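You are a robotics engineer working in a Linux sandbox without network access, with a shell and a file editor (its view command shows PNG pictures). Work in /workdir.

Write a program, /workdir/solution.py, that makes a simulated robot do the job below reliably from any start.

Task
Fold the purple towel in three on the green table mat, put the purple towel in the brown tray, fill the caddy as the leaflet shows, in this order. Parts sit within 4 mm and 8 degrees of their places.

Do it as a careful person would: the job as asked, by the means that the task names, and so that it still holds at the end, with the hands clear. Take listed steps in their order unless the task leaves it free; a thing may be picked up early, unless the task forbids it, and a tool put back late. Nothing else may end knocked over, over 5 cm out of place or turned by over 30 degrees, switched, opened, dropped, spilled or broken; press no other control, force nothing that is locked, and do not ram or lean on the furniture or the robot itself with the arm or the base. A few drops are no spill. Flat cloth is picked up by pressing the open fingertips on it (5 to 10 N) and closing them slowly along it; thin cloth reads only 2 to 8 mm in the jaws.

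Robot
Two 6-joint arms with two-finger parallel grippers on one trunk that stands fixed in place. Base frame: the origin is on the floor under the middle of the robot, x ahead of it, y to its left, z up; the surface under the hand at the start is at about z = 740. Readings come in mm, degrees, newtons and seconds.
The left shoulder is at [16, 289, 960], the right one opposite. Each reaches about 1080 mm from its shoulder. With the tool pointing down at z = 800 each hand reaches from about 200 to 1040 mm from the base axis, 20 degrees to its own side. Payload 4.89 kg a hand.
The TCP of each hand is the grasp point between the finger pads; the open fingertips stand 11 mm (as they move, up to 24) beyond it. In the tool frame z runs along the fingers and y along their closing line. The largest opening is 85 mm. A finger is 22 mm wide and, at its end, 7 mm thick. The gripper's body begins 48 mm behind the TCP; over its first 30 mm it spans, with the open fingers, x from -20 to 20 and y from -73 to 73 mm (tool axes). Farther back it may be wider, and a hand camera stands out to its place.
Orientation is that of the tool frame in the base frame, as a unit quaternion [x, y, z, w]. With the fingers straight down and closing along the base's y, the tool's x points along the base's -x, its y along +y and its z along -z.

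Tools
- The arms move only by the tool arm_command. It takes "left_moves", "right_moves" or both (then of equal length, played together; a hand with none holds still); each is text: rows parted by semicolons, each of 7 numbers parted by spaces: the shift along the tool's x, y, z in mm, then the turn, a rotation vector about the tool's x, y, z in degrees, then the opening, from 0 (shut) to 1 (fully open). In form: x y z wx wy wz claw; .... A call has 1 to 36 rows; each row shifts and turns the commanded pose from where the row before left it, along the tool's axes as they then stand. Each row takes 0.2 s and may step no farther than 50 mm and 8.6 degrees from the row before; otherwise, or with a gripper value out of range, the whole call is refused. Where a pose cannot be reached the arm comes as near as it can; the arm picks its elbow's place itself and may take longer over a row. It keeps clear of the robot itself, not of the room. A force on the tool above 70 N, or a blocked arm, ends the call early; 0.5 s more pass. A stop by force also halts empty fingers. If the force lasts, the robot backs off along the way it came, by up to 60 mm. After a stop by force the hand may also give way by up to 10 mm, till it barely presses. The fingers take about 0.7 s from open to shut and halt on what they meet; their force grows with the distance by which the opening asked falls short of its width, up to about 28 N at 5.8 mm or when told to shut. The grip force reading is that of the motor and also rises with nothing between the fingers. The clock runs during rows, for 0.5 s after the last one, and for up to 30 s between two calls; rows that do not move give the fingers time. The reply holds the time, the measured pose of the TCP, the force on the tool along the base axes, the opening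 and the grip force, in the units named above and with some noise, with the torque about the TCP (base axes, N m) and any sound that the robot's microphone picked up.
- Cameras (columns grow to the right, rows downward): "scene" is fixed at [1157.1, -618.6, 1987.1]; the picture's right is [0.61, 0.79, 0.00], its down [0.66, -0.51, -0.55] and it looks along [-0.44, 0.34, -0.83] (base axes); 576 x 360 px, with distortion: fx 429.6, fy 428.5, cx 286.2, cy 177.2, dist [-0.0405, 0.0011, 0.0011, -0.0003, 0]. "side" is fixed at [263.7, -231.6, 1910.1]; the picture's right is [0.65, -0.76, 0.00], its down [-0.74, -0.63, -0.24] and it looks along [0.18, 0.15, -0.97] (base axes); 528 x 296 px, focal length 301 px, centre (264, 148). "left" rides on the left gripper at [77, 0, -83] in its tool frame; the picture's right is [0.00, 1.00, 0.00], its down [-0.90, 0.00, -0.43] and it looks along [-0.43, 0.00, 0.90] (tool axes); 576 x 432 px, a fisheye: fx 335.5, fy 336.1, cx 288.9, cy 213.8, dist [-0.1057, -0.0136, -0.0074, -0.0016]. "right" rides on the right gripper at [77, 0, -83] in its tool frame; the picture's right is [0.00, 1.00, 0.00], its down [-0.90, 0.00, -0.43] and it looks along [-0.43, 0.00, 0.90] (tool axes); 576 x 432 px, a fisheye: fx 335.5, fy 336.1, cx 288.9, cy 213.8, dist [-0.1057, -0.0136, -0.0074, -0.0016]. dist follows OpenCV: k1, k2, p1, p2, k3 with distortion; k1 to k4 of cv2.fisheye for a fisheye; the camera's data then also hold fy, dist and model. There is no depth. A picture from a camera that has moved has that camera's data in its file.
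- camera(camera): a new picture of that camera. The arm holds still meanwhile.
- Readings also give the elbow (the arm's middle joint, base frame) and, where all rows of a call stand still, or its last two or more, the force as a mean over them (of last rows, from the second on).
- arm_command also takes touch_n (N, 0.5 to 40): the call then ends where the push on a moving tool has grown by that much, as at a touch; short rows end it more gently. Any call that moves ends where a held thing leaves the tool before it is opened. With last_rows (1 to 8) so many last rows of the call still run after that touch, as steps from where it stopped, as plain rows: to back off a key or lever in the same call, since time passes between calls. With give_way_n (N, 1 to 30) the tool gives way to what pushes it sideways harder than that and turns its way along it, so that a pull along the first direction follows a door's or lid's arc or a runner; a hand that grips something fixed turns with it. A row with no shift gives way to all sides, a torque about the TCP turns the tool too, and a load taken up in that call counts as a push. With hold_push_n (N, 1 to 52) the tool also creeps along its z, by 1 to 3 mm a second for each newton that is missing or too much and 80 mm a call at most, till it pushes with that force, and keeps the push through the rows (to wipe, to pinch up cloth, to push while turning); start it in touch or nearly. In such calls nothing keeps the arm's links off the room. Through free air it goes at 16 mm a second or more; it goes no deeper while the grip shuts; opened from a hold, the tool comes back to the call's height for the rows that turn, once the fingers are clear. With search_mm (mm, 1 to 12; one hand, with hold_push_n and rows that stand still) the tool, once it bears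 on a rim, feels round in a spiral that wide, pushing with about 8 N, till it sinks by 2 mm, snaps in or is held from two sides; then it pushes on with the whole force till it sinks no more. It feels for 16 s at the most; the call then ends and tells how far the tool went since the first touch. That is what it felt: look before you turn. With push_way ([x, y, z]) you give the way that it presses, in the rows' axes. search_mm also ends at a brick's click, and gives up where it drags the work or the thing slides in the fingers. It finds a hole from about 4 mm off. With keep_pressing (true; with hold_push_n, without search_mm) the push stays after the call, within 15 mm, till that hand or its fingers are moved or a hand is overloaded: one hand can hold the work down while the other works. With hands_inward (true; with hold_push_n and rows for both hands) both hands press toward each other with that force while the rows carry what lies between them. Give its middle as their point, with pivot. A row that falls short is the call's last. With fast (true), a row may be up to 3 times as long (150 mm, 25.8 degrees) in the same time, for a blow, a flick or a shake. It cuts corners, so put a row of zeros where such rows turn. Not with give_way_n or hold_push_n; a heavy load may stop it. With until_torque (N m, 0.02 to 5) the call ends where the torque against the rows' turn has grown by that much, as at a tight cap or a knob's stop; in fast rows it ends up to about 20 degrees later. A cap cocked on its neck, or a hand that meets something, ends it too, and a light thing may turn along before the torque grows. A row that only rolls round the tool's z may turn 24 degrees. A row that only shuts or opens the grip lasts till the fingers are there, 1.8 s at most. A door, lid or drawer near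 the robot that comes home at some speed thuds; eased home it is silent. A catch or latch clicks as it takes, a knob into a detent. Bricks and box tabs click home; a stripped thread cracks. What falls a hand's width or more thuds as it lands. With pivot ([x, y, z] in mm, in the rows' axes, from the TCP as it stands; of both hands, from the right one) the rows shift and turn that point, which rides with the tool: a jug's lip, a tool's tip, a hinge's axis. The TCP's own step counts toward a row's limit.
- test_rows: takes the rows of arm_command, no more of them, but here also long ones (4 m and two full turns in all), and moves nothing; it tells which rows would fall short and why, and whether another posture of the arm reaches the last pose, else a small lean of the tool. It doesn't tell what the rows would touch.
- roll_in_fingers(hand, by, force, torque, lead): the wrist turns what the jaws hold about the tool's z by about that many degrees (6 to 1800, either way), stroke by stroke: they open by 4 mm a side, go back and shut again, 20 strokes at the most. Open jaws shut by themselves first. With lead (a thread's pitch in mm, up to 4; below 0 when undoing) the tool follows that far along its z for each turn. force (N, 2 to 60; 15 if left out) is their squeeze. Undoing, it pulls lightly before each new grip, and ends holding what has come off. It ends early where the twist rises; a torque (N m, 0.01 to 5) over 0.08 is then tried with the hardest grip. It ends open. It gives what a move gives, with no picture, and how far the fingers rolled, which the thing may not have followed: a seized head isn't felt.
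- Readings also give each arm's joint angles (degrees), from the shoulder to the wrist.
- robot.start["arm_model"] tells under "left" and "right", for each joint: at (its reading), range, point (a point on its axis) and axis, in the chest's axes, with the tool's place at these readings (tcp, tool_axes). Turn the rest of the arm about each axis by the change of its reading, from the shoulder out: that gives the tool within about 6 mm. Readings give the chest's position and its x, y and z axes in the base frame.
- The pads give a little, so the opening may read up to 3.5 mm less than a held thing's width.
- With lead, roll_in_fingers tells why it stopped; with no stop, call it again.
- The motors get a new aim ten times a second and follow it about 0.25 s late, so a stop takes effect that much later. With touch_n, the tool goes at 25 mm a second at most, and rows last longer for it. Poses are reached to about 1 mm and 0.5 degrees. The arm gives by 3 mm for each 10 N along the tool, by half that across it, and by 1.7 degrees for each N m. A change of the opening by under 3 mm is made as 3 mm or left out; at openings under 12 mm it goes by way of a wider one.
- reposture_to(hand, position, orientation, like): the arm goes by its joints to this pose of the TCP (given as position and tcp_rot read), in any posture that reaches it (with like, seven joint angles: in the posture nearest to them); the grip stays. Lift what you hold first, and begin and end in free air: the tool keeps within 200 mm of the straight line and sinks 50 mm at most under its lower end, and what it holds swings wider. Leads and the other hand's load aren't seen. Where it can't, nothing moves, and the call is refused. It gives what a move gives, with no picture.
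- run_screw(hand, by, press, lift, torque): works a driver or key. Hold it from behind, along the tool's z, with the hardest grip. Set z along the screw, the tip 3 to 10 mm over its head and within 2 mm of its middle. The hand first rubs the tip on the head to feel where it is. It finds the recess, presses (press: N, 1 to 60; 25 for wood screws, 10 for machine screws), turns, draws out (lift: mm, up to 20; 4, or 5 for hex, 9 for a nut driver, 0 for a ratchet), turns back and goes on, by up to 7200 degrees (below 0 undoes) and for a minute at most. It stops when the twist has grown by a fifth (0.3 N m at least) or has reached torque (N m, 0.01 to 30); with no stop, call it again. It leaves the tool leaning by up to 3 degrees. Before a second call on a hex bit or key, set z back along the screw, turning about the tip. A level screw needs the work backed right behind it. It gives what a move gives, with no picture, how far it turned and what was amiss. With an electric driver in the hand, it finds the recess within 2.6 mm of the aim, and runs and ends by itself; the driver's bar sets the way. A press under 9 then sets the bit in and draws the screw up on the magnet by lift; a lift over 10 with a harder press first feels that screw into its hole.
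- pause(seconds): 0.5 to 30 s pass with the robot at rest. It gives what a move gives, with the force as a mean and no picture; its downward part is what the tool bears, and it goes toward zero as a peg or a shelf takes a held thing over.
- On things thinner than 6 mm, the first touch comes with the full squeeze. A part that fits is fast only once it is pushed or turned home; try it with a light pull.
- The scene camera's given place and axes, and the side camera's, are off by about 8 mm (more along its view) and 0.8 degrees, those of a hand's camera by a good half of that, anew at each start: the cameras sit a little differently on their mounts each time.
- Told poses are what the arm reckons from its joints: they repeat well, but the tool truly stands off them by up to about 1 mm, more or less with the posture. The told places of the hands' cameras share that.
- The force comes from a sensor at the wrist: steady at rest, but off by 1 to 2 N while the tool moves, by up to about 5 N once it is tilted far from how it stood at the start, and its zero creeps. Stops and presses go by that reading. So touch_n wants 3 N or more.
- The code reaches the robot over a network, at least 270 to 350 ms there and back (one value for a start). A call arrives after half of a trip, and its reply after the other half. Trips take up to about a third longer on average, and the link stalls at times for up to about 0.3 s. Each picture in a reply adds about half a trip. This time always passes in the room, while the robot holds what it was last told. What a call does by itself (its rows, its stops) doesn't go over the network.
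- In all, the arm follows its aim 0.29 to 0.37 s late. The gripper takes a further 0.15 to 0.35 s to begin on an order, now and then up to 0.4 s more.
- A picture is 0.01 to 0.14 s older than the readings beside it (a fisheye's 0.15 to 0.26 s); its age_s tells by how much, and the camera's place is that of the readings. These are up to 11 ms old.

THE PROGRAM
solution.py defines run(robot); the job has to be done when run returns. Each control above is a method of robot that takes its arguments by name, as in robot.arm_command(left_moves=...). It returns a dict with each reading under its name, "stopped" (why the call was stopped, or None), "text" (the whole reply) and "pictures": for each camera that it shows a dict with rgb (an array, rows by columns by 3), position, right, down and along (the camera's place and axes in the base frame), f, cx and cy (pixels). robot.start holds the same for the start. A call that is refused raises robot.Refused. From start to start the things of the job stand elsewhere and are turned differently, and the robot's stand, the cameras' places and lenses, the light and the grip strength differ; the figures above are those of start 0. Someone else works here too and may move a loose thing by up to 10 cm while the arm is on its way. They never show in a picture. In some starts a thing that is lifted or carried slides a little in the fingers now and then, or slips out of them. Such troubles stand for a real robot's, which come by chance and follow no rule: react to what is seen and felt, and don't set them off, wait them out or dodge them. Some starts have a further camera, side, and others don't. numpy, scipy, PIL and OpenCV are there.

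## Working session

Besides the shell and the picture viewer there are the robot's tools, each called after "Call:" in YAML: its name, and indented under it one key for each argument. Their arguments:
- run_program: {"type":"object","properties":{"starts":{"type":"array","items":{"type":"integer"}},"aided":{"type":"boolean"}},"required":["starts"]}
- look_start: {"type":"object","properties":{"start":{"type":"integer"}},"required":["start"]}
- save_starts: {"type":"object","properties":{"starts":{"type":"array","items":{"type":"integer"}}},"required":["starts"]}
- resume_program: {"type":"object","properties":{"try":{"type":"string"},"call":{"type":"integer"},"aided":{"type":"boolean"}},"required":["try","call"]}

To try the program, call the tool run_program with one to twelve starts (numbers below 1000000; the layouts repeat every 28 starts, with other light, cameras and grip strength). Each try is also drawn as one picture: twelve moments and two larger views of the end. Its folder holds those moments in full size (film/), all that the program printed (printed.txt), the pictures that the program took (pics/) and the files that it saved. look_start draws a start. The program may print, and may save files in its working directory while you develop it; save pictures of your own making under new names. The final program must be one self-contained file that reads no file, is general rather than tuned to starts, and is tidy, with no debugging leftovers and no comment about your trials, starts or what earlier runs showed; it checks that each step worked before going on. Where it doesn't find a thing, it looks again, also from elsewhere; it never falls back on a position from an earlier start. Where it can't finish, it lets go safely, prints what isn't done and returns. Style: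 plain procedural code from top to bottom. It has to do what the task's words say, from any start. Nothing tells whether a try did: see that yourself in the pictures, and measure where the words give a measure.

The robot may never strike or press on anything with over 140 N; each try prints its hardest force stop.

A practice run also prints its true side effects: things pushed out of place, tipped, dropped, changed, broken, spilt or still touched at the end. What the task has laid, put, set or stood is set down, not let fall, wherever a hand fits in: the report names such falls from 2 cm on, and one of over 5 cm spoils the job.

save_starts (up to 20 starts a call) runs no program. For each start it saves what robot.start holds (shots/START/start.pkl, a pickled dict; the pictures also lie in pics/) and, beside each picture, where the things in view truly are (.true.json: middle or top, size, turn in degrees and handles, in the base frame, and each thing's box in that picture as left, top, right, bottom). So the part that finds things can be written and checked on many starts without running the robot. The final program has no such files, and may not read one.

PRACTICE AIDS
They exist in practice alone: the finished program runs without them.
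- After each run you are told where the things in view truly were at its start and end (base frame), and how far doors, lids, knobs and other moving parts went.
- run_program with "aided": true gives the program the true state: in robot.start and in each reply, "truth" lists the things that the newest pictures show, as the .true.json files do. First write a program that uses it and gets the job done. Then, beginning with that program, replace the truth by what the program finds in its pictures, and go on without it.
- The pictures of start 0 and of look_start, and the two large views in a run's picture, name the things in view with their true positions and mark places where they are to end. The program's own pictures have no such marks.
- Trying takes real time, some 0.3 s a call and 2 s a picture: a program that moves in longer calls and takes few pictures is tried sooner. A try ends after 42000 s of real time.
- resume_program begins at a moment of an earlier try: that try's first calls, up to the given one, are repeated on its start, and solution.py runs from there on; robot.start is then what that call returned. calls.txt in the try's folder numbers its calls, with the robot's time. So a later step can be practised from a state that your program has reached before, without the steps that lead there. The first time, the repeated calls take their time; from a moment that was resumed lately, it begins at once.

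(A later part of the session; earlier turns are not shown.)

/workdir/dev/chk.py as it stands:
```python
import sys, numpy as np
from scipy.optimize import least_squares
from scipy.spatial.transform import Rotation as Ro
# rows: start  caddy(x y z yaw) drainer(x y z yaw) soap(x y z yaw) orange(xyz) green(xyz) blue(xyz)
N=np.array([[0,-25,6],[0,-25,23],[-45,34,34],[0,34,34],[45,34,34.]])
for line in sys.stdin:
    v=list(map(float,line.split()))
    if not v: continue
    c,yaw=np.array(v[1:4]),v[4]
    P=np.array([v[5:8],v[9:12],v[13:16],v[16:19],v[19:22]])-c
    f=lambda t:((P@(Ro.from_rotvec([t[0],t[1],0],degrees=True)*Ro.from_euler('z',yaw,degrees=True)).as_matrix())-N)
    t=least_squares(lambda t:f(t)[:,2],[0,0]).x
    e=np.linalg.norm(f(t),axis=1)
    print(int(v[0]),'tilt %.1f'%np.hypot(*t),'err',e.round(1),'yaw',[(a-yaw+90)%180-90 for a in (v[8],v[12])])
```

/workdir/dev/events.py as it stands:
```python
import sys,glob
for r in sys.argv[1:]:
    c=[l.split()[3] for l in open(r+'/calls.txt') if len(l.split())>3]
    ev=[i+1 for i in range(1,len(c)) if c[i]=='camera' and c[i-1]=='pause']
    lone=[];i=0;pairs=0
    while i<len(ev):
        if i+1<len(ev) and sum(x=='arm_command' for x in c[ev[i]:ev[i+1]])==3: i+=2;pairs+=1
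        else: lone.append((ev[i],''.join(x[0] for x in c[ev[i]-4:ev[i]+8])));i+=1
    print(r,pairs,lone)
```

Call:
run_program:
  starts: [11664,11693,11722,11751,11780,11809,11838,11867,11896,11925,11954,11983]

```text
start 11664: the program ran to its end; ended at 592 s after 268 calls; force stops 0; side effects: none; picture: runs/097_start11664/film.png
truly, at the start (base frame, mm): purple towel middle [555.0, -109.0, 743.0], its own corners [[399.0, -333.0, 744.0], [697.0, -336.0, 743.0], [705.0, 106.0, 745.0], [407.0, 109.0, 742.0]], 100% lying open; green table mat top [555.0, -110.0, 740.0], turned -90.0 degrees; tray top [540.0, -508.0, 745.0], turned -94.0 degrees; white soap caddy middle [647.0, 152.0, 759.0], turned -85.0 degrees; slatted drainer middle [405.0, 286.0, 756.0], turned 102.0 degrees; pink soap middle [422.0, 180.0, 757.0], turned 0.0 degrees; small orange bottle middle [540.0, 152.0, 784.0], turned -107.0 degrees; small green bottle middle [413.0, 98.0, 781.0], turned 20.0 degrees; small blue bottle middle [604.0, 263.0, 784.0], turned -64.0 degrees; caddy board middle [540.0, 235.0, 744.0], turned -90.0 degrees; green linen box middle [634.0, 423.0, 775.0], turned -87.0 degrees; leaflet middle [912.0, 57.0, 873.0], turned -90.0 degrees; brown tray middle [540.0, -508.0, 754.0], turned -94.0 degrees
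truly, at the end (base frame, mm): purple towel middle [538.0, -508.0, 761.0], its own corners [[385.0, -446.0, 756.0], [680.0, -444.0, 767.0], [664.0, -577.0, 755.0], [405.0, -537.0, 748.0]], 28% lying open; green table mat top [555.0, -110.0, 740.0], turned -90.0 degrees; tray top [540.0, -508.0, 745.0], turned -94.0 degrees; white soap caddy middle [648.0, 152.0, 759.0], turned -85.0 degrees; slatted drainer middle [622.0, 150.0, 765.0], turned 95.0 degrees; pink soap middle [622.0, 150.0, 782.0], turned -85.0 degrees; small orange bottle middle [677.0, 199.0, 793.0], turned 152.0 degrees; small green bottle middle [682.0, 155.0, 793.0], turned 25.0 degrees; small blue bottle middle [686.0, 110.0, 793.0], turned -115.0 degrees; brown tray middle [540.0, -508.0, 754.0], turned -94.0 degrees; green linen box middle [634.0, 423.0, 775.0], turned -87.0 degrees; caddy board middle [540.0, 235.0, 744.0], turned -90.0 degrees; banded pack of pillowcases middle [478.0, -886.0, 967.0], turned 179.0 degrees; banded pack of pillowcases middle [478.0, -886.0, 932.0], turned -178.0 degrees; banded pack of pillowcases middle [477.0, -886.0, 897.0], turned -178.0 degrees
Done: the towel lies folded in the tray and the caddy is filled.

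start 11693: the program ran to its end; ended at 692 s after 327 calls; force stops 0; side effects: none; picture: runs/097_start11693/film.png
truly, at the start (base frame, mm): purple towel middle [555.0, -59.0, 743.0], its own corners [[399.0, -283.0, 744.0], [697.0, -285.0, 746.0], [705.0, 156.0, 745.0], [406.0, 159.0, 743.0]], 100% lying open; green table mat top [555.0, -60.0, 740.0], turned -90.0 degrees; tray top [552.0, -415.0, 745.0], turned -86.0 degrees; white soap caddy middle [667.0, 256.0, 759.0], turned -71.0 degrees; slatted drainer middle [388.0, 290.0, 756.0], turned -68.0 degrees; pink soap middle [455.0, 130.0, 755.0], turned -31.0 degrees; small orange bottle middle [495.0, 301.0, 784.0], turned -54.0 degrees; small green bottle middle [550.0, 154.0, 781.0], turned -134.0 degrees; small blue bottle middle [529.0, 417.0, 753.0], turned -179.0 degrees; caddy board middle [540.0, 285.0, 744.0], turned -90.0 degrees; brown tray middle [552.0, -415.0, 754.0], turned -86.0 degrees; green linen box middle [711.0, 466.0, 775.0], turned -91.0 degrees; leaflet middle [927.0, -27.0, 873.0], turned -81.0 degrees
truly, at the end (base frame, mm): purple towel middle [546.0, -421.0, 757.0], its own corners [[388.0, -367.0, 748.0], [684.0, -343.0, 779.0], [689.0, -479.0, 757.0], [413.0, -475.0, 754.0]], 33% lying open; green table mat top [555.0, -60.0, 740.0], turned -90.0 degrees; tray top [552.0, -415.0, 745.0], turned -86.0 degrees; white soap caddy middle [667.0, 256.0, 759.0], turned -71.0 degrees; slatted drainer middle [643.0, 247.0, 765.0], turned -71.0 degrees; pink soap middle [644.0, 247.0, 782.0], turned -71.0 degrees; small orange bottle middle [684.0, 310.0, 793.0], turned -94.0 degrees; small green bottle middle [700.0, 267.0, 793.0], turned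 -144.0 degrees; small blue bottle middle [714.0, 225.0, 793.0], turned 170.0 degrees; brown tray middle [552.0, -415.0, 754.0], turned -86.0 degrees; caddy board middle [540.0, 285.0, 744.0], turned -90.0 degrees; green linen box middle [711.0, 466.0, 775.0], turned -91.0 degrees; banded pack of pillowcases middle [478.0, -836.0, 967.0], turned 179.0 degrees; banded pack of pillowcases middle [478.0, -836.0, 932.0], turned -178.0 degrees; banded pack of pillowcases middle [477.0, -836.0, 897.0], turned -178.0 degrees
Done: the towel lies folded in the tray and the caddy is filled.

start 11722: the program ran to its end; ended at 553 s after 261 calls; force stops 0; side effects: none; picture: runs/097_start11722/film.png
truly, at the start (base frame, mm): purple towel middle [455.0, -109.0, 743.0], its own corners [[299.0, -333.0, 744.0], [597.0, -336.0, 743.0], [605.0, 106.0, 744.0], [307.0, 109.0, 743.0]], 100% lying open; green table mat top [455.0, -110.0, 740.0], turned -90.0 degrees; tray top [457.0, -491.0, 745.0], turned -77.0 degrees; white soap caddy middle [520.0, 195.0, 759.0], turned -121.0 degrees; slatted drainer middle [325.0, 278.0, 756.0], turned -89.0 degrees; pink soap middle [321.0, 87.0, 755.0], turned -82.0 degrees; small orange bottle middle [392.0, 248.0, 784.0], turned 36.0 degrees; small green bottle middle [357.0, 197.0, 784.0], turned -171.0 degrees; small blue bottle middle [388.0, 376.0, 753.0], turned -179.0 degrees; green linen box middle [610.0, 420.0, 775.0], turned -90.0 degrees; leaflet middle [805.0, 52.0, 873.0], turned -87.0 degrees; caddy board middle [444.0, 241.0, 744.0], turned -89.0 degrees; teal t-shirt middle [790.0, -613.0, 770.0], its own corners (two of the hem, then the upper outer ends) [[736.0, -629.0, 741.0],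 [748.0, -567.0, 741.0], [772.0, -517.0, 741.0], [835.0, -631.0, 741.0]], the middle of its top edge [778.0, -562.0, 773.0], 21% lying open; brown tray middle [457.0, -491.0, 754.0], turned -77.0 degrees
truly, at the end (base frame, mm): purple towel middle [454.0, -496.0, 758.0], its own corners [[294.0, -466.0, 748.0], [579.0, -401.0, 776.0], [605.0, -522.0, 757.0], [342.0, -560.0, 754.0]], 31% lying open; green table mat top [455.0, -110.0, 740.0], turned -90.0 degrees; tray top [457.0, -491.0, 745.0], turned -77.0 degrees; white soap caddy middle [521.0, 194.0, 759.0], turned -121.0 degrees; slatted drainer middle [501.0, 207.0, 765.0], turned -122.0 degrees; pink soap middle [501.0, 207.0, 782.0], turned -122.0 degrees; small orange bottle middle [573.0, 215.0, 793.0], turned 96.0 degrees; small green bottle middle [550.0, 177.0, 793.0], turned 170.0 degrees; small blue bottle middle [526.0, 138.0, 793.0], turned -56.0 degrees; brown tray middle [457.0, -491.0, 754.0], turned -77.0 degrees; green linen box middle [610.0, 420.0, 775.0], turned -90.0 degrees; caddy board middle [444.0, 241.0, 744.0], turned -89.0 degrees; banded pack of pillowcases middle [378.0, -886.0, 967.0], turned 179.0 degrees; banded pack of pillowcases middle [378.0, -886.0, 932.0], turned -178.0 degrees; banded pack of pillowcases middle [377.0, -886.0, 897.0], turned -178.0 degrees; teal t-shirt middle [790.0, -613.0, 770.0], its own corners (two of the hem, then the upper outer ends) [[736.0, -629.0, 741.0], [748.0, -567.0, 741.0], [772.0, -517.0, 741.0], [835.0, -631.0, 741.0]], the middle of its top edge [778.0, -562.0, 773.0], 21% lying open
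Done: the towel lies folded in the tray and the caddy is filled.

start 11751: the program ran to its end; ended at 635 s after 298 calls; force stops 0; side effects: none; picture: runs/097_start11751/film.png
truly, at the start (base frame, mm): purple towel middle [605.0, -209.0, 743.0], its own corners [[449.0, -433.0, 744.0], [747.0, -436.0, 743.0], [755.0, 6.0, 744.0], [457.0, 9.0, 743.0]], 100% lying open; green table mat top [605.0, -210.0, 740.0], turned -90.0 degrees; tray top [618.0, -591.0, 745.0], turned -95.0 degrees; white soap caddy middle [749.0, 98.0, 759.0], turned -109.0 degrees; slatted drainer middle [476.0, 220.0, 756.0], turned 71.0 degrees; pink soap middle [546.0, 130.0, 757.0], turned -27.0 degrees; small orange bottle middle [621.0, 1.0, 781.0], turned 153.0 degrees; small green bottle middle [469.0, 74.0, 784.0], turned 39.0 degrees; small blue bottle middle [399.0, 139.0, 753.0], turned -90.0 degrees; green linen box middle [736.0, 313.0, 775.0], turned -90.0 degrees; caddy board middle [590.0, 135.0, 744.0], turned -90.0 degrees; brown tray middle [618.0, -591.0, 754.0], turned -95.0 degrees
truly, at the end (base frame, mm): purple towel middle [622.0, -589.0, 759.0], its own corners [[491.0, -490.0, 773.0], [767.0, -549.0, 764.0], [752.0, -642.0, 754.0], [465.0, -613.0, 758.0]], 30% lying open; green table mat top [605.0, -210.0, 740.0], turned -90.0 degrees; tray top [618.0, -591.0, 745.0], turned -95.0 degrees; white soap caddy middle [749.0, 98.0, 759.0], turned -109.0 degrees; slatted drainer middle [727.0, 106.0, 767.0], turned 71.0 degrees; pink soap middle [728.0, 106.0, 784.0], turned -109.0 degrees; small orange bottle middle [799.0, 130.0, 788.0], turned -134.0 degrees; small green bottle middle [785.0, 87.0, 789.0], turned 36.0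 degrees; small blue bottle middle [771.0, 44.0, 791.0], turned 57.0 degrees; brown tray middle [618.0, -591.0, 754.0], turned -95.0 degrees; green linen box middle [736.0, 313.0, 775.0], turned -90.0 degrees; caddy board middle [590.0, 135.0, 744.0], turned -90.0 degrees
Done: the towel lies folded in the tray and the caddy is filled.

start 11780: the program ran to its end; ended at 621 s after 287 calls; force stops 0; side effects: none; picture: runs/097_start11780/film.png
truly, at the start (base frame, mm): purple towel middle [505.0, -209.0, 743.0], its own corners [[349.0, -433.0, 744.0], [647.0, -436.0, 743.0], [655.0, 6.0, 743.0], [357.0, 9.0, 743.0]], 100% lying open; green table mat top [505.0, -210.0, 740.0], turned -90.0 degrees; tray top [525.0, -615.0, 745.0], turned -96.0 degrees; white soap caddy middle [597.0, 37.0, 759.0], turned 174.0 degrees; slatted drainer middle [357.0, 200.0, 756.0], turned 4.0 degrees; pink soap middle [372.0, 80.0, 757.0], turned 0.0 degrees; small orange bottle middle [379.0, -16.0, 781.0], turned 141.0 degrees; small green bottle middle [486.0, 78.0, 784.0], turned -18.0 degrees; small blue bottle middle [585.0, 190.0, 784.0], turned 51.0 degrees; caddy board middle [490.0, 135.0, 744.0], turned -90.0 degrees; green linen box middle [669.0, 314.0, 775.0], turned -92.0 degrees; brown tray middle [525.0, -615.0, 754.0], turned -96.0 degrees; leaflet middle [873.0, -125.0, 873.0], turned -77.0 degrees
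truly, at the end (base frame, mm): purple towel middle [522.0, -613.0, 758.0], its own corners [[372.0, -559.0, 748.0], [666.0, -555.0, 780.0], [650.0, -691.0, 756.0], [376.0, -643.0, 750.0]], 31% lying open; green table mat top [505.0, -210.0, 740.0], turned -90.0 degrees; tray top [525.0, -615.0, 745.0], turned -96.0 degrees; white soap caddy middle [597.0, 36.0, 758.0], turned 175.0 degrees; slatted drainer middle [599.0, 60.0, 767.0], turned -6.0 degrees; pink soap middle [600.0, 59.0, 784.0], turned -6.0 degrees; small orange bottle middle [639.0, -7.0, 788.0], turned 133.0 degrees; small green bottle middle [593.0, -2.0, 788.0], turned -9.0 degrees; small blue bottle middle [549.0, 2.0, 788.0], turned 77.0 degrees; brown tray middle [525.0, -615.0, 754.0], turned -96.0 degrees; green linen box middle [669.0, 314.0, 775.0], turned -92.0 degrees; caddy board middle [490.0, 135.0, 744.0], turned -90.0 degrees
Done: the towel lies folded in the tray and the caddy is filled.

start 11809: the program ran to its end; ended at 512 s after 247 calls; force stops 0; side effects: none; picture: runs/097_start11809/film.png
truly, at the start (base frame, mm): purple towel middle [555.0, -159.0, 743.0], its own corners [[399.0, -383.0, 744.0], [697.0, -386.0, 743.0], [705.0, 56.0, 745.0], [407.0, 59.0, 743.0]], 100% lying open; green table mat top [555.0, -160.0, 740.0], turned -90.0 degrees; tray top [568.0, -557.0, 745.0], turned -76.0 degrees; white soap caddy middle [695.0, 164.0, 759.0], turned 159.0 degrees; slatted drainer middle [422.0, 225.0, 756.0], turned -90.0 degrees; pink soap middle [570.0, 28.0, 755.0], turned -143.0 degrees; small orange bottle middle [430.0, 27.0, 781.0], turned -56.0 degrees; small green bottle middle [466.0, 148.0, 784.0], turned 159.0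 degrees; small blue bottle middle [493.0, 213.0, 784.0], turned 127.0 degrees; caddy board middle [540.0, 185.0, 744.0], turned -90.0 degrees; brown tray middle [568.0, -557.0, 754.0], turned -76.0 degrees; green linen box middle [710.0, 370.0, 775.0], turned -90.0 degrees
truly, at the end (base frame, mm): purple towel middle [562.0, -560.0, 758.0], its own corners [[398.0, -551.0, 748.0], [673.0, -451.0, 778.0], [714.0, -582.0, 756.0], [432.0, -638.0, 756.0]], 32% lying open; green table mat top [555.0, -160.0, 740.0], turned -90.0 degrees; tray top [568.0, -557.0, 745.0], turned -76.0 degrees; white soap caddy middle [695.0, 164.0, 759.0], turned 159.0 degrees; slatted drainer middle [704.0, 188.0, 765.0], turned -21.0 degrees; pink soap middle [704.0, 188.0, 782.0], turned 159.0 degrees; small orange bottle middle [725.0, 117.0, 793.0], turned -62.0 degrees; small green bottle middle [683.0, 133.0, 793.0], turned 168.0 degrees; small blue bottle middle [640.0, 149.0, 793.0], turned 121.0 degrees; brown tray middle [568.0, -557.0, 754.0], turned -76.0 degrees; green linen box middle [710.0, 370.0, 775.0], turned -90.0 degrees; caddy board middle [540.0, 185.0, 744.0], turned -90.0 degrees
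Done: the towel lies folded in the tray and the caddy is filled.

start 11838: the program ran to its end; ended at 559 s after 271 calls; force stops 0; side effects: none; picture: runs/097_start11838/film.png
truly, at the start (base frame, mm): purple towel middle [555.0, -109.0, 743.0], its own corners [[399.0, -333.0, 744.0], [697.0, -336.0, 743.0], [705.0, 106.0, 745.0], [407.0, 109.0, 743.0]], 100% lying open; green table mat top [555.0, -110.0, 740.0], turned -90.0 degrees; tray top [546.0, -528.0, 745.0], turned -95.0 degrees; white soap caddy middle [632.0, 235.0, 759.0], turned -90.0 degrees; slatted drainer middle [421.0, 326.0, 756.0], turned 124.0 degrees; pink soap middle [437.0, 120.0, 756.0], turned 109.0 degrees; small orange bottle middle [524.0, 77.0, 781.0], turned -38.0 degrees; small green bottle middle [521.0, 171.0, 784.0], turned 78.0 degrees; small blue bottle middle [532.0, 263.0, 784.0], turned -118.0 degrees; caddy board middle [540.0, 235.0, 744.0], turned -90.0 degrees; green linen box middle [706.0, 420.0, 775.0], turned -95.0 degrees; leaflet middle [917.0, -28.0, 873.0], turned -87.0 degrees; brown tray middle [546.0, -528.0, 754.0], turned -95.0 degrees
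truly, at the end (base frame, mm): purple towel middle [541.0, -535.0, 760.0], its own corners [[391.0, -482.0, 748.0], [686.0, -487.0, 774.0], [675.0, -605.0, 755.0], [398.0, -559.0, 753.0]], 29% lying open; green table mat top [555.0, -110.0, 740.0], turned -90.0 degrees; tray top [546.0, -528.0, 745.0], turned -95.0 degrees; white soap caddy middle [633.0, 235.0, 759.0], turned -90.0 degrees; slatted drainer middle [609.0, 236.0, 765.0], turned 90.0 degrees; pink soap middle [609.0, 235.0, 782.0], turned 90.0 degrees; small orange bottle middle [667.0, 280.0, 793.0], turned -82.0 degrees; small green bottle middle [667.0, 235.0, 793.0], turned 76.0 degrees; small blue bottle middle [667.0, 191.0, 793.0], turned -30.0 degrees; brown tray middle [546.0, -528.0, 754.0], turned -95.0 degrees; caddy board middle [540.0, 235.0, 744.0], turned -90.0 degrees; green linen box middle [706.0, 420.0, 775.0], turned -95.0 degrees; banded pack of pillowcases middle [478.0, -886.0, 967.0], turned 179.0 degrees; banded pack of pillowcases middle [478.0, -886.0, 932.0], turned -178.0 degrees; banded pack of pillowcases middle [477.0, -886.0, 897.0], turned -178.0 degrees
Done: the towel lies folded in the tray and the caddy is filled.

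start 11867: the program ran to its end; ended at 645 s after 294 calls; force stops 0; side effects: none; picture: runs/097_start11867/film.png
truly, at the start (base frame, mm): purple towel middle [554.0, -209.0, 747.0], its own corners [[408.0, -426.0, 764.0], [698.0, -427.0, 766.0], [703.0, 5.0, 744.0], [410.0, 2.0, 761.0]], 98% lying open; green table mat top [555.0, -210.0, 740.0], turned -90.0 degrees; tray top [561.0, -514.0, 745.0], turned -105.0 degrees; white soap caddy middle [675.0, 98.0, 759.0], turned 34.0 degrees; slatted drainer middle [378.0, 166.0, 753.0], turned 120.0 degrees; pink soap middle [456.0, -19.0, 749.0], turned -171.0 degrees; small orange bottle middle [471.0, 121.0, 784.0], turned 65.0 degrees; small green bottle middle [549.0, 4.0, 757.0], turned 1.0 degrees; small blue bottle middle [522.0, 193.0, 784.0], turned -108.0 degrees; caddy board middle [546.0, 135.0, 744.0], turned -89.0 degrees; brown tray middle [561.0, -514.0, 754.0], turned -105.0 degrees; green linen box middle [710.0, 320.0, 775.0], turned -90.0 degrees; leaflet middle [928.0, -74.0, 873.0], turned -82.0 degrees
truly, at the end (base frame, mm): purple towel middle [552.0, -520.0, 760.0], its own corners [[423.0, -409.0, 748.0], [703.0, -494.0, 757.0], [668.0, -613.0, 755.0], [408.0, -517.0, 752.0]], 30% lying open; green table mat top [555.0, -210.0, 740.0], turned -90.0 degrees; tray top [561.0, -514.0, 745.0], turned -105.0 degrees; white soap caddy middle [675.0, 98.0, 759.0], turned 34.0 degrees; slatted drainer middle [689.0, 77.0, 765.0], turned 34.0 degrees; pink soap middle [688.0, 77.0, 782.0], turned -146.0 degrees; small orange bottle middle [619.0, 101.0, 793.0], turned 100.0 degrees; small green bottle middle [657.0, 126.0, 793.0], turned -50.0 degrees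; small blue bottle middle [694.0, 151.0, 793.0], turned -75.0 degrees; brown tray middle [561.0, -514.0, 754.0], turned -105.0 degrees; green linen box middle [710.0, 320.0, 775.0], turned -90.0 degrees; caddy board middle [546.0, 135.0, 744.0], turned -89.0 degrees
Done: the towel lies folded in the tray and the caddy is filled.

start 11896: the program ran to its end; ended at 659 s after 331 calls; force stops 0; side effects: none; picture: runs/097_start11896/film.png
truly, at the start (base frame, mm): purple towel middle [555.0, -109.0, 743.0], its own corners [[399.0, -333.0, 744.0], [697.0, -336.0, 743.0], [705.0, 106.0, 745.0], [407.0, 109.0, 743.0]], 100% lying open; green table mat top [555.0, -110.0, 740.0], turned -90.0 degrees; tray top [555.0, -534.0, 745.0], turned -90.0 degrees; white soap caddy middle [676.0, 139.0, 759.0], turned 95.0 degrees; slatted drainer middle [444.0, 261.0, 756.0], turned -47.0 degrees; pink soap middle [559.0, 150.0, 757.0], turned -58.0 degrees; small orange bottle middle [545.0, 83.0, 781.0], turned 148.0 degrees; small green bottle middle [417.0, 76.0, 781.0], turned -10.0 degrees; small blue bottle middle [525.0, 337.0, 776.0], turned 104.0 degrees; caddy board middle [587.0, 211.0, 744.0], turned -90.0 degrees; green linen box middle [678.0, 402.0, 775.0], turned -95.0 degrees; brown tray middle [555.0, -534.0, 754.0], turned -90.0 degrees; leaflet middle [919.0, -10.0, 873.0], turned -93.0 degrees; teal t-shirt middle [890.0, -613.0, 770.0], its own corners (two of the hem, then the upper outer ends) [[836.0, -629.0, 741.0], [848.0, -567.0, 741.0], [872.0, -517.0, 741.0], [935.0, -631.0, 741.0]], the middle of its top edge [878.0, -562.0, 773.0], 21% lying open
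truly, at the end (base frame, mm): purple towel middle [551.0, -538.0, 758.0], its own corners [[398.0, -466.0, 748.0], [687.0, -466.0, 778.0], [689.0, -602.0, 757.0], [403.0, -579.0, 754.0]], 33% lying open; green table mat top [555.0, -110.0, 740.0], turned -90.0 degrees; tray top [555.0, -534.0, 745.0], turned -90.0 degrees; white soap caddy middle [674.0, 139.0, 759.0], turned 95.0 degrees; slatted drainer middle [699.0, 142.0, 765.0], turned -85.0 degrees; pink soap middle [700.0, 141.0, 782.0], turned -85.0 degrees; small orange bottle middle [644.0, 92.0, 793.0], turned 91.0 degrees; small green bottle middle [640.0, 136.0, 793.0], turned -2.0 degrees; small blue bottle middle [637.0, 181.0, 793.0], turned 47.0 degrees; brown tray middle [555.0, -534.0, 754.0], turned -90.0 degrees; green linen box middle [678.0, 402.0, 775.0], turned -95.0 degrees; caddy board middle [587.0, 211.0, 744.0], turned -90.0 degrees; banded pack of pillowcases middle [478.0, -886.0, 967.0], turned 179.0 degrees; banded pack of pillowcases middle [478.0, -886.0, 932.0], turned -178.0 degrees; banded pack of pillowcases middle [477.0, -886.0, 897.0], turned -178.0 degrees
Done: the towel lies folded in the tray and the caddy is filled.

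start 11925: the program ran to its end; ended at 523 s after 245 calls; force stops 0; side effects: none; picture: runs/097_start11925/film.png
truly, at the start (base frame, mm): purple towel middle [405.0, -159.0, 743.0], its own corners [[249.0, -383.0, 744.0], [547.0, -386.0, 743.0], [555.0, 56.0, 745.0], [257.0, 59.0, 743.0]], 100% lying open; green table mat top [405.0, -160.0, 740.0], turned -90.0 degrees; tray top [395.0, -546.0, 745.0], turned -90.0 degrees; white soap caddy middle [529.0, 132.0, 759.0], turned 176.0 degrees; slatted drainer middle [246.0, 268.0, 755.0], turned -46.0 degrees; pink soap middle [301.0, 156.0, 757.0], turned 107.0 degrees; small orange bottle middle [271.0, 20.0, 781.0], turned -100.0 degrees; small green bottle middle [385.0, 114.0, 784.0], turned -162.0 degrees; small blue bottle middle [378.0, 242.0, 784.0], turned 129.0 degrees; caddy board middle [390.0, 185.0, 744.0], turned -90.0 degrees; green linen box middle [555.0, 364.0, 775.0], turned -90.0 degrees; leaflet middle [751.0, -138.0, 873.0], turned -86.0 degrees; teal t-shirt middle [740.0, -663.0, 770.0], its own corners (two of the hem, then the upper outer ends) [[686.0, -679.0, 741.0], [698.0, -617.0, 741.0], [722.0, -567.0, 741.0], [785.0, -681.0, 741.0]], the middle of its top edge [728.0, -612.0, 773.0], 21% lying open; brown tray middle [395.0, -546.0, 754.0], turned -90.0 degrees
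truly, at the end (base frame, mm): purple towel middle [390.0, -547.0, 758.0], its own corners [[232.0, -495.0, 748.0], [526.0, -462.0, 776.0], [533.0, -603.0, 755.0], [260.0, -600.0, 752.0]], 33% lying open; green table mat top [405.0, -160.0, 740.0], turned -90.0 degrees; tray top [395.0, -546.0, 745.0], turned -90.0 degrees; white soap caddy middle [529.0, 132.0, 759.0], turned 176.0 degrees; slatted drainer middle [531.0, 157.0, 765.0], turned -4.0 degrees; pink soap middle [531.0, 157.0, 782.0], turned 176.0 degrees; small orange bottle middle [571.0, 94.0, 793.0], turned -124.0 degrees; small green bottle middle [526.0, 98.0, 793.0], turned -166.0 degrees; small blue bottle middle [481.0, 101.0, 793.0], turned 139.0 degrees; brown tray middle [395.0, -546.0, 754.0], turned -90.0 degrees; green linen box middle [555.0, 364.0, 775.0], turned -90.0 degrees; caddy board middle [390.0, 185.0, 744.0], turned -90.0 degrees; teal t-shirt middle [740.0, -663.0, 770.0], its own corners (two of the hem, then the upper outer ends) [[686.0, -679.0, 741.0], [698.0, -617.0, 741.0], [722.0, -567.0, 741.0], [785.0, -681.0, 741.0]], the middle of its top edge [728.0, -612.0, 773.0], 21% lying open
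Done: the towel lies folded in the tray and the caddy is filled.

start 11954: the program ran to its end; ended at 601 s after 272 calls; force stops 0; side effects: none; picture: runs/097_start11954/film.png
truly, at the start (base frame, mm): purple towel middle [455.0, -259.0, 743.0], its own corners [[299.0, -483.0, 744.0], [597.0, -486.0, 743.0], [605.0, -44.0, 745.0], [307.0, -41.0, 743.0]], 100% lying open; green table mat top [455.0, -260.0, 740.0], turned -90.0 degrees; tray top [459.0, -665.0, 745.0], turned -104.0 degrees; white soap caddy middle [557.0, 11.0, 759.0], turned -86.0 degrees; slatted drainer middle [356.0, 166.0, 756.0], turned 17.0 degrees; pink soap middle [351.0, -58.0, 755.0], turned -148.0 degrees; small orange bottle middle [455.0, -47.0, 781.0], turned -158.0 degrees; small green bottle middle [325.0, 10.0, 784.0], turned -95.0 degrees; small blue bottle middle [525.0, 132.0, 784.0], turned 57.0 degrees; caddy board middle [440.0, 85.0, 744.0], turned -90.0 degrees; green linen box middle [611.0, 267.0, 775.0], turned -87.0 degrees; brown tray middle [459.0, -665.0, 754.0], turned -104.0 degrees; leaflet middle [821.0, -173.0, 873.0], turned -75.0 degrees
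truly, at the end (base frame, mm): purple towel middle [453.0, -667.0, 758.0], its own corners [[317.0, -572.0, 748.0], [606.0, -624.0, 767.0], [573.0, -760.0, 754.0], [302.0, -674.0, 756.0]], 32% lying open; green table mat top [455.0, -260.0, 740.0], turned -90.0 degrees; tray top [459.0, -665.0, 745.0], turned -104.0 degrees; white soap caddy middle [557.0, 11.0, 759.0], turned -86.0 degrees; slatted drainer middle [532.0, 9.0, 765.0], turned 95.0 degrees; pink soap middle [533.0, 8.0, 782.0], turned 94.0 degrees; small orange bottle middle [588.0, 58.0, 793.0], turned 151.0 degrees; small green bottle middle [591.0, 13.0, 793.0], turned -89.0 degrees; small blue bottle middle [594.0, -31.0, 793.0], turned 29.0 degrees; brown tray middle [459.0, -665.0, 754.0], turned -104.0 degrees; green linen box middle [611.0, 267.0, 775.0], turned -87.0 degrees
Done: the towel lies folded in the tray and the caddy is filled.

start 11983: the program ran to its end; ended at 523 s after 249 calls; force stops 0; side effects: none; picture: runs/097_start11983/film.png
truly, at the start (base frame, mm): purple towel middle [405.0, -109.0, 743.0], its own corners [[249.0, -333.0, 744.0], [547.0, -336.0, 743.0], [555.0, 106.0, 745.0], [257.0, 109.0, 743.0]], 100% lying open; green table mat top [405.0, -110.0, 740.0], turned -90.0 degrees; tray top [401.0, -477.0, 745.0], turned -89.0 degrees; white soap caddy middle [490.0, 191.0, 759.0], turned -141.0 degrees; slatted drainer middle [256.0, 280.0, 756.0], turned -122.0 degrees; pink soap middle [341.0, 240.0, 757.0], turned 100.0 degrees; small orange bottle middle [329.0, 89.0, 781.0], turned 148.0 degrees; small green bottle middle [361.0, 162.0, 784.0], turned -72.0 degrees; small blue bottle middle [350.0, 297.0, 784.0],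 turned -90.0 degrees; leaflet middle [761.0, 71.0, 873.0], turned -72.0 degrees; caddy board middle [390.0, 235.0, 744.0], turned -90.0 degrees; green linen box middle [547.0, 424.0, 775.0], turned -88.0 degrees
truly, at the end (base frame, mm): purple towel middle [391.0, -474.0, 758.0], its own corners [[234.0, -424.0, 748.0], [528.0, -392.0, 779.0], [534.0, -529.0, 756.0], [243.0, -517.0, 754.0]], 33% lying open; green table mat top [405.0, -110.0, 740.0], turned -90.0 degrees; tray top [401.0, -477.0, 745.0], turned -89.0 degrees; white soap caddy middle [490.0, 191.0, 759.0], turned -141.0 degrees; slatted drainer middle [475.0, 210.0, 765.0], turned -140.0 degrees; pink soap middle [473.0, 210.0, 782.0], turned 38.0 degrees; small orange bottle middle [547.0, 193.0, 793.0], turned 168.0 degrees; small green bottle middle [512.0, 164.0, 793.0], turned -79.0 degrees; small blue bottle middle [477.0, 137.0, 793.0], turned -48.0 degrees; brown tray middle [401.0, -477.0, 754.0], turned -89.0 degrees; green linen box middle [547.0, 424.0, 775.0], turned -88.0 degrees; caddy board middle [390.0, 235.0, 744.0], turned -90.0 degrees; teal t-shirt middle [740.0, -613.0, 770.0], its own corners (two of the hem, then the upper outer ends) [[686.0, -629.0, 741.0], [698.0, -567.0, 741.0], [722.0, -517.0, 741.0], [785.0, -631.0, 741.0]], the middle of its top edge [728.0, -562.0, 773.0], 21% lying open; banded pack of pillowcases middle [328.0, -886.0, 967.0], turned 179.0 degrees; banded pack of pillowcases middle [328.0, -886.0, 932.0], turned -178.0 degrees
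Done: the towel lies folded in the tray and the caddy is filled.
```

```bash
cd /workdir && cat > /tmp/r097.txt <<'E'
11664 648 152 759 -85 622 150 765 95 622 150 782 -85 677 199 793 682 155 793 686 110 793
11693 667 256 759 -71 643 247 765 -71 644 247 782 -71 684 310 793 700 267 793 714 225 793
11722 521 194 759 -121 501 207 765 -122 501 207 782 -122 573 215 793 550 177 793 526 138 793
11751 749 98 759 -109 727 106 767 71 728 106 784 -109 799 130 788 785 87 789 771 44 791
11780 597 36 758 175 599 60 767 -6 600 59 784 -6 639 -7 788 593 -2 788 549 2 788
11809 695 164 759 159 704 188 765 -21 704 188 782 159 725 117 793 683 133 793 640 149 793
11838 633 235 759 -90 609 236 765 90 609 235 782 90 667 280 793 667 235 793 667 191 793
11867 675 98 759 34 689 77 765 34 688 77 782 -146 619 101 793 657 126 793 694 151 793
11896 674 139 759 95 699 142 765 -85 700 141 782 -85 644 92 793 640 136 793 637 181 793
11925 529 132 759 176 531 157 765 -4 531 157 782 176 571 94 793 526 98 793 481 101 793
11954 557 11 759 -86 532 9 765 95 533 8 782 94 588 58 793 591 13 793 594 -31 793
11983 490 191 759 -141 475 210 765 -140 473 210 782 38 547 193 793 512 164 793 477 137 793
E
python3 dev/chk.py < /tmp/r097.txt; python3 dev/events.py runs/097_* | sed "s/([0-9]*, 'aapc*apaaa[a-z]*'),* *//g"; python3 - <<'E'
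import cv2,glob,numpy as np
ims=[]
for d in sorted(glob.glob('/workdir/runs/097_*')):
    a=cv2.resize(cv2.imread(d+'/film.png')[600:,780:1180],(230,230),interpolation=cv2.INTER_AREA)
    b=cv2.resize(cv2.imread(sorted(glob.glob(d+'/pics/*left.png'))[-1])[:290,140:430],(230,230),interpolation=cv2.INTER_AREA)
    im=np.hstack([a,b]); cv2.putText(im,d[-5:],(234,222),0,0.6,(0,0,255),2); ims.append(im)
cv2.imwrite('/tmp/e.png',np.vstack([np.hstack(ims[i:i+3]) for i in range(0,12,3)]))
E
```

```text
11664 tilt 0.0 err [1.1 1.1 1.2 0.1 0.2] yaw [0.0, 0.0]
11693 tilt 0.0 err [0.9 1.1 0.6 0.9 0.5] yaw [0.0, 0.0]
11722 tilt 0.0 err [1.4 1.4 0.3 0.5 1. ] yaw [-1.0, -1.0]
11751 tilt 5.9 err [1.  0.4 0.5 0.7 1.2] yaw [0.0, 0.0]
11780 tilt 6.4 err [0.3 1.4 1.7 0.9 0.5] yaw [-1.0, -1.0]
11809 tilt 0.0 err [0.7 0.7 0.9 0.8 1. ] yaw [0.0, 0.0]
11838 tilt 0.0 err [1.4 1.  0.  0.  1. ] yaw [0.0, 0.0]
11867 tilt 0.0 err [0.3 1.  0.3 1.  0.8] yaw [0.0, 0.0]
11896 tilt 0.0 err [0.8 1.1 0.8 0.1 0.8] yaw [0.0, 0.0]
11925 tilt 0.0 err [0.3 0.3 1.1 0.6 0.8] yaw [0.0, 0.0]
11954 tilt 0.0 err [0.3 1.6 0.3 0.4 0.5] yaw [1.0, 0.0]
11983 tilt 0.0 err [0.8 1.3 0.6 0.8 0.9] yaw [1.0, -1.0]
runs/097_start11664 7 []
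runs/097_start11693 8 [(156, 'aapcaaapaaca'), (199, 'aapcaaapaaca')]
runs/097_start11722 7 []
runs/097_start11751 8 []
runs/097_start11780 7 [(186, 'capcaapaaaca')]
runs/097_start11809 7 []
runs/097_start11838 8 []
runs/097_start11867 7 []
runs/097_start11896 8 []
runs/097_start11925 6 []
runs/097_start11954 7 []
runs/097_start11983 6 []
```

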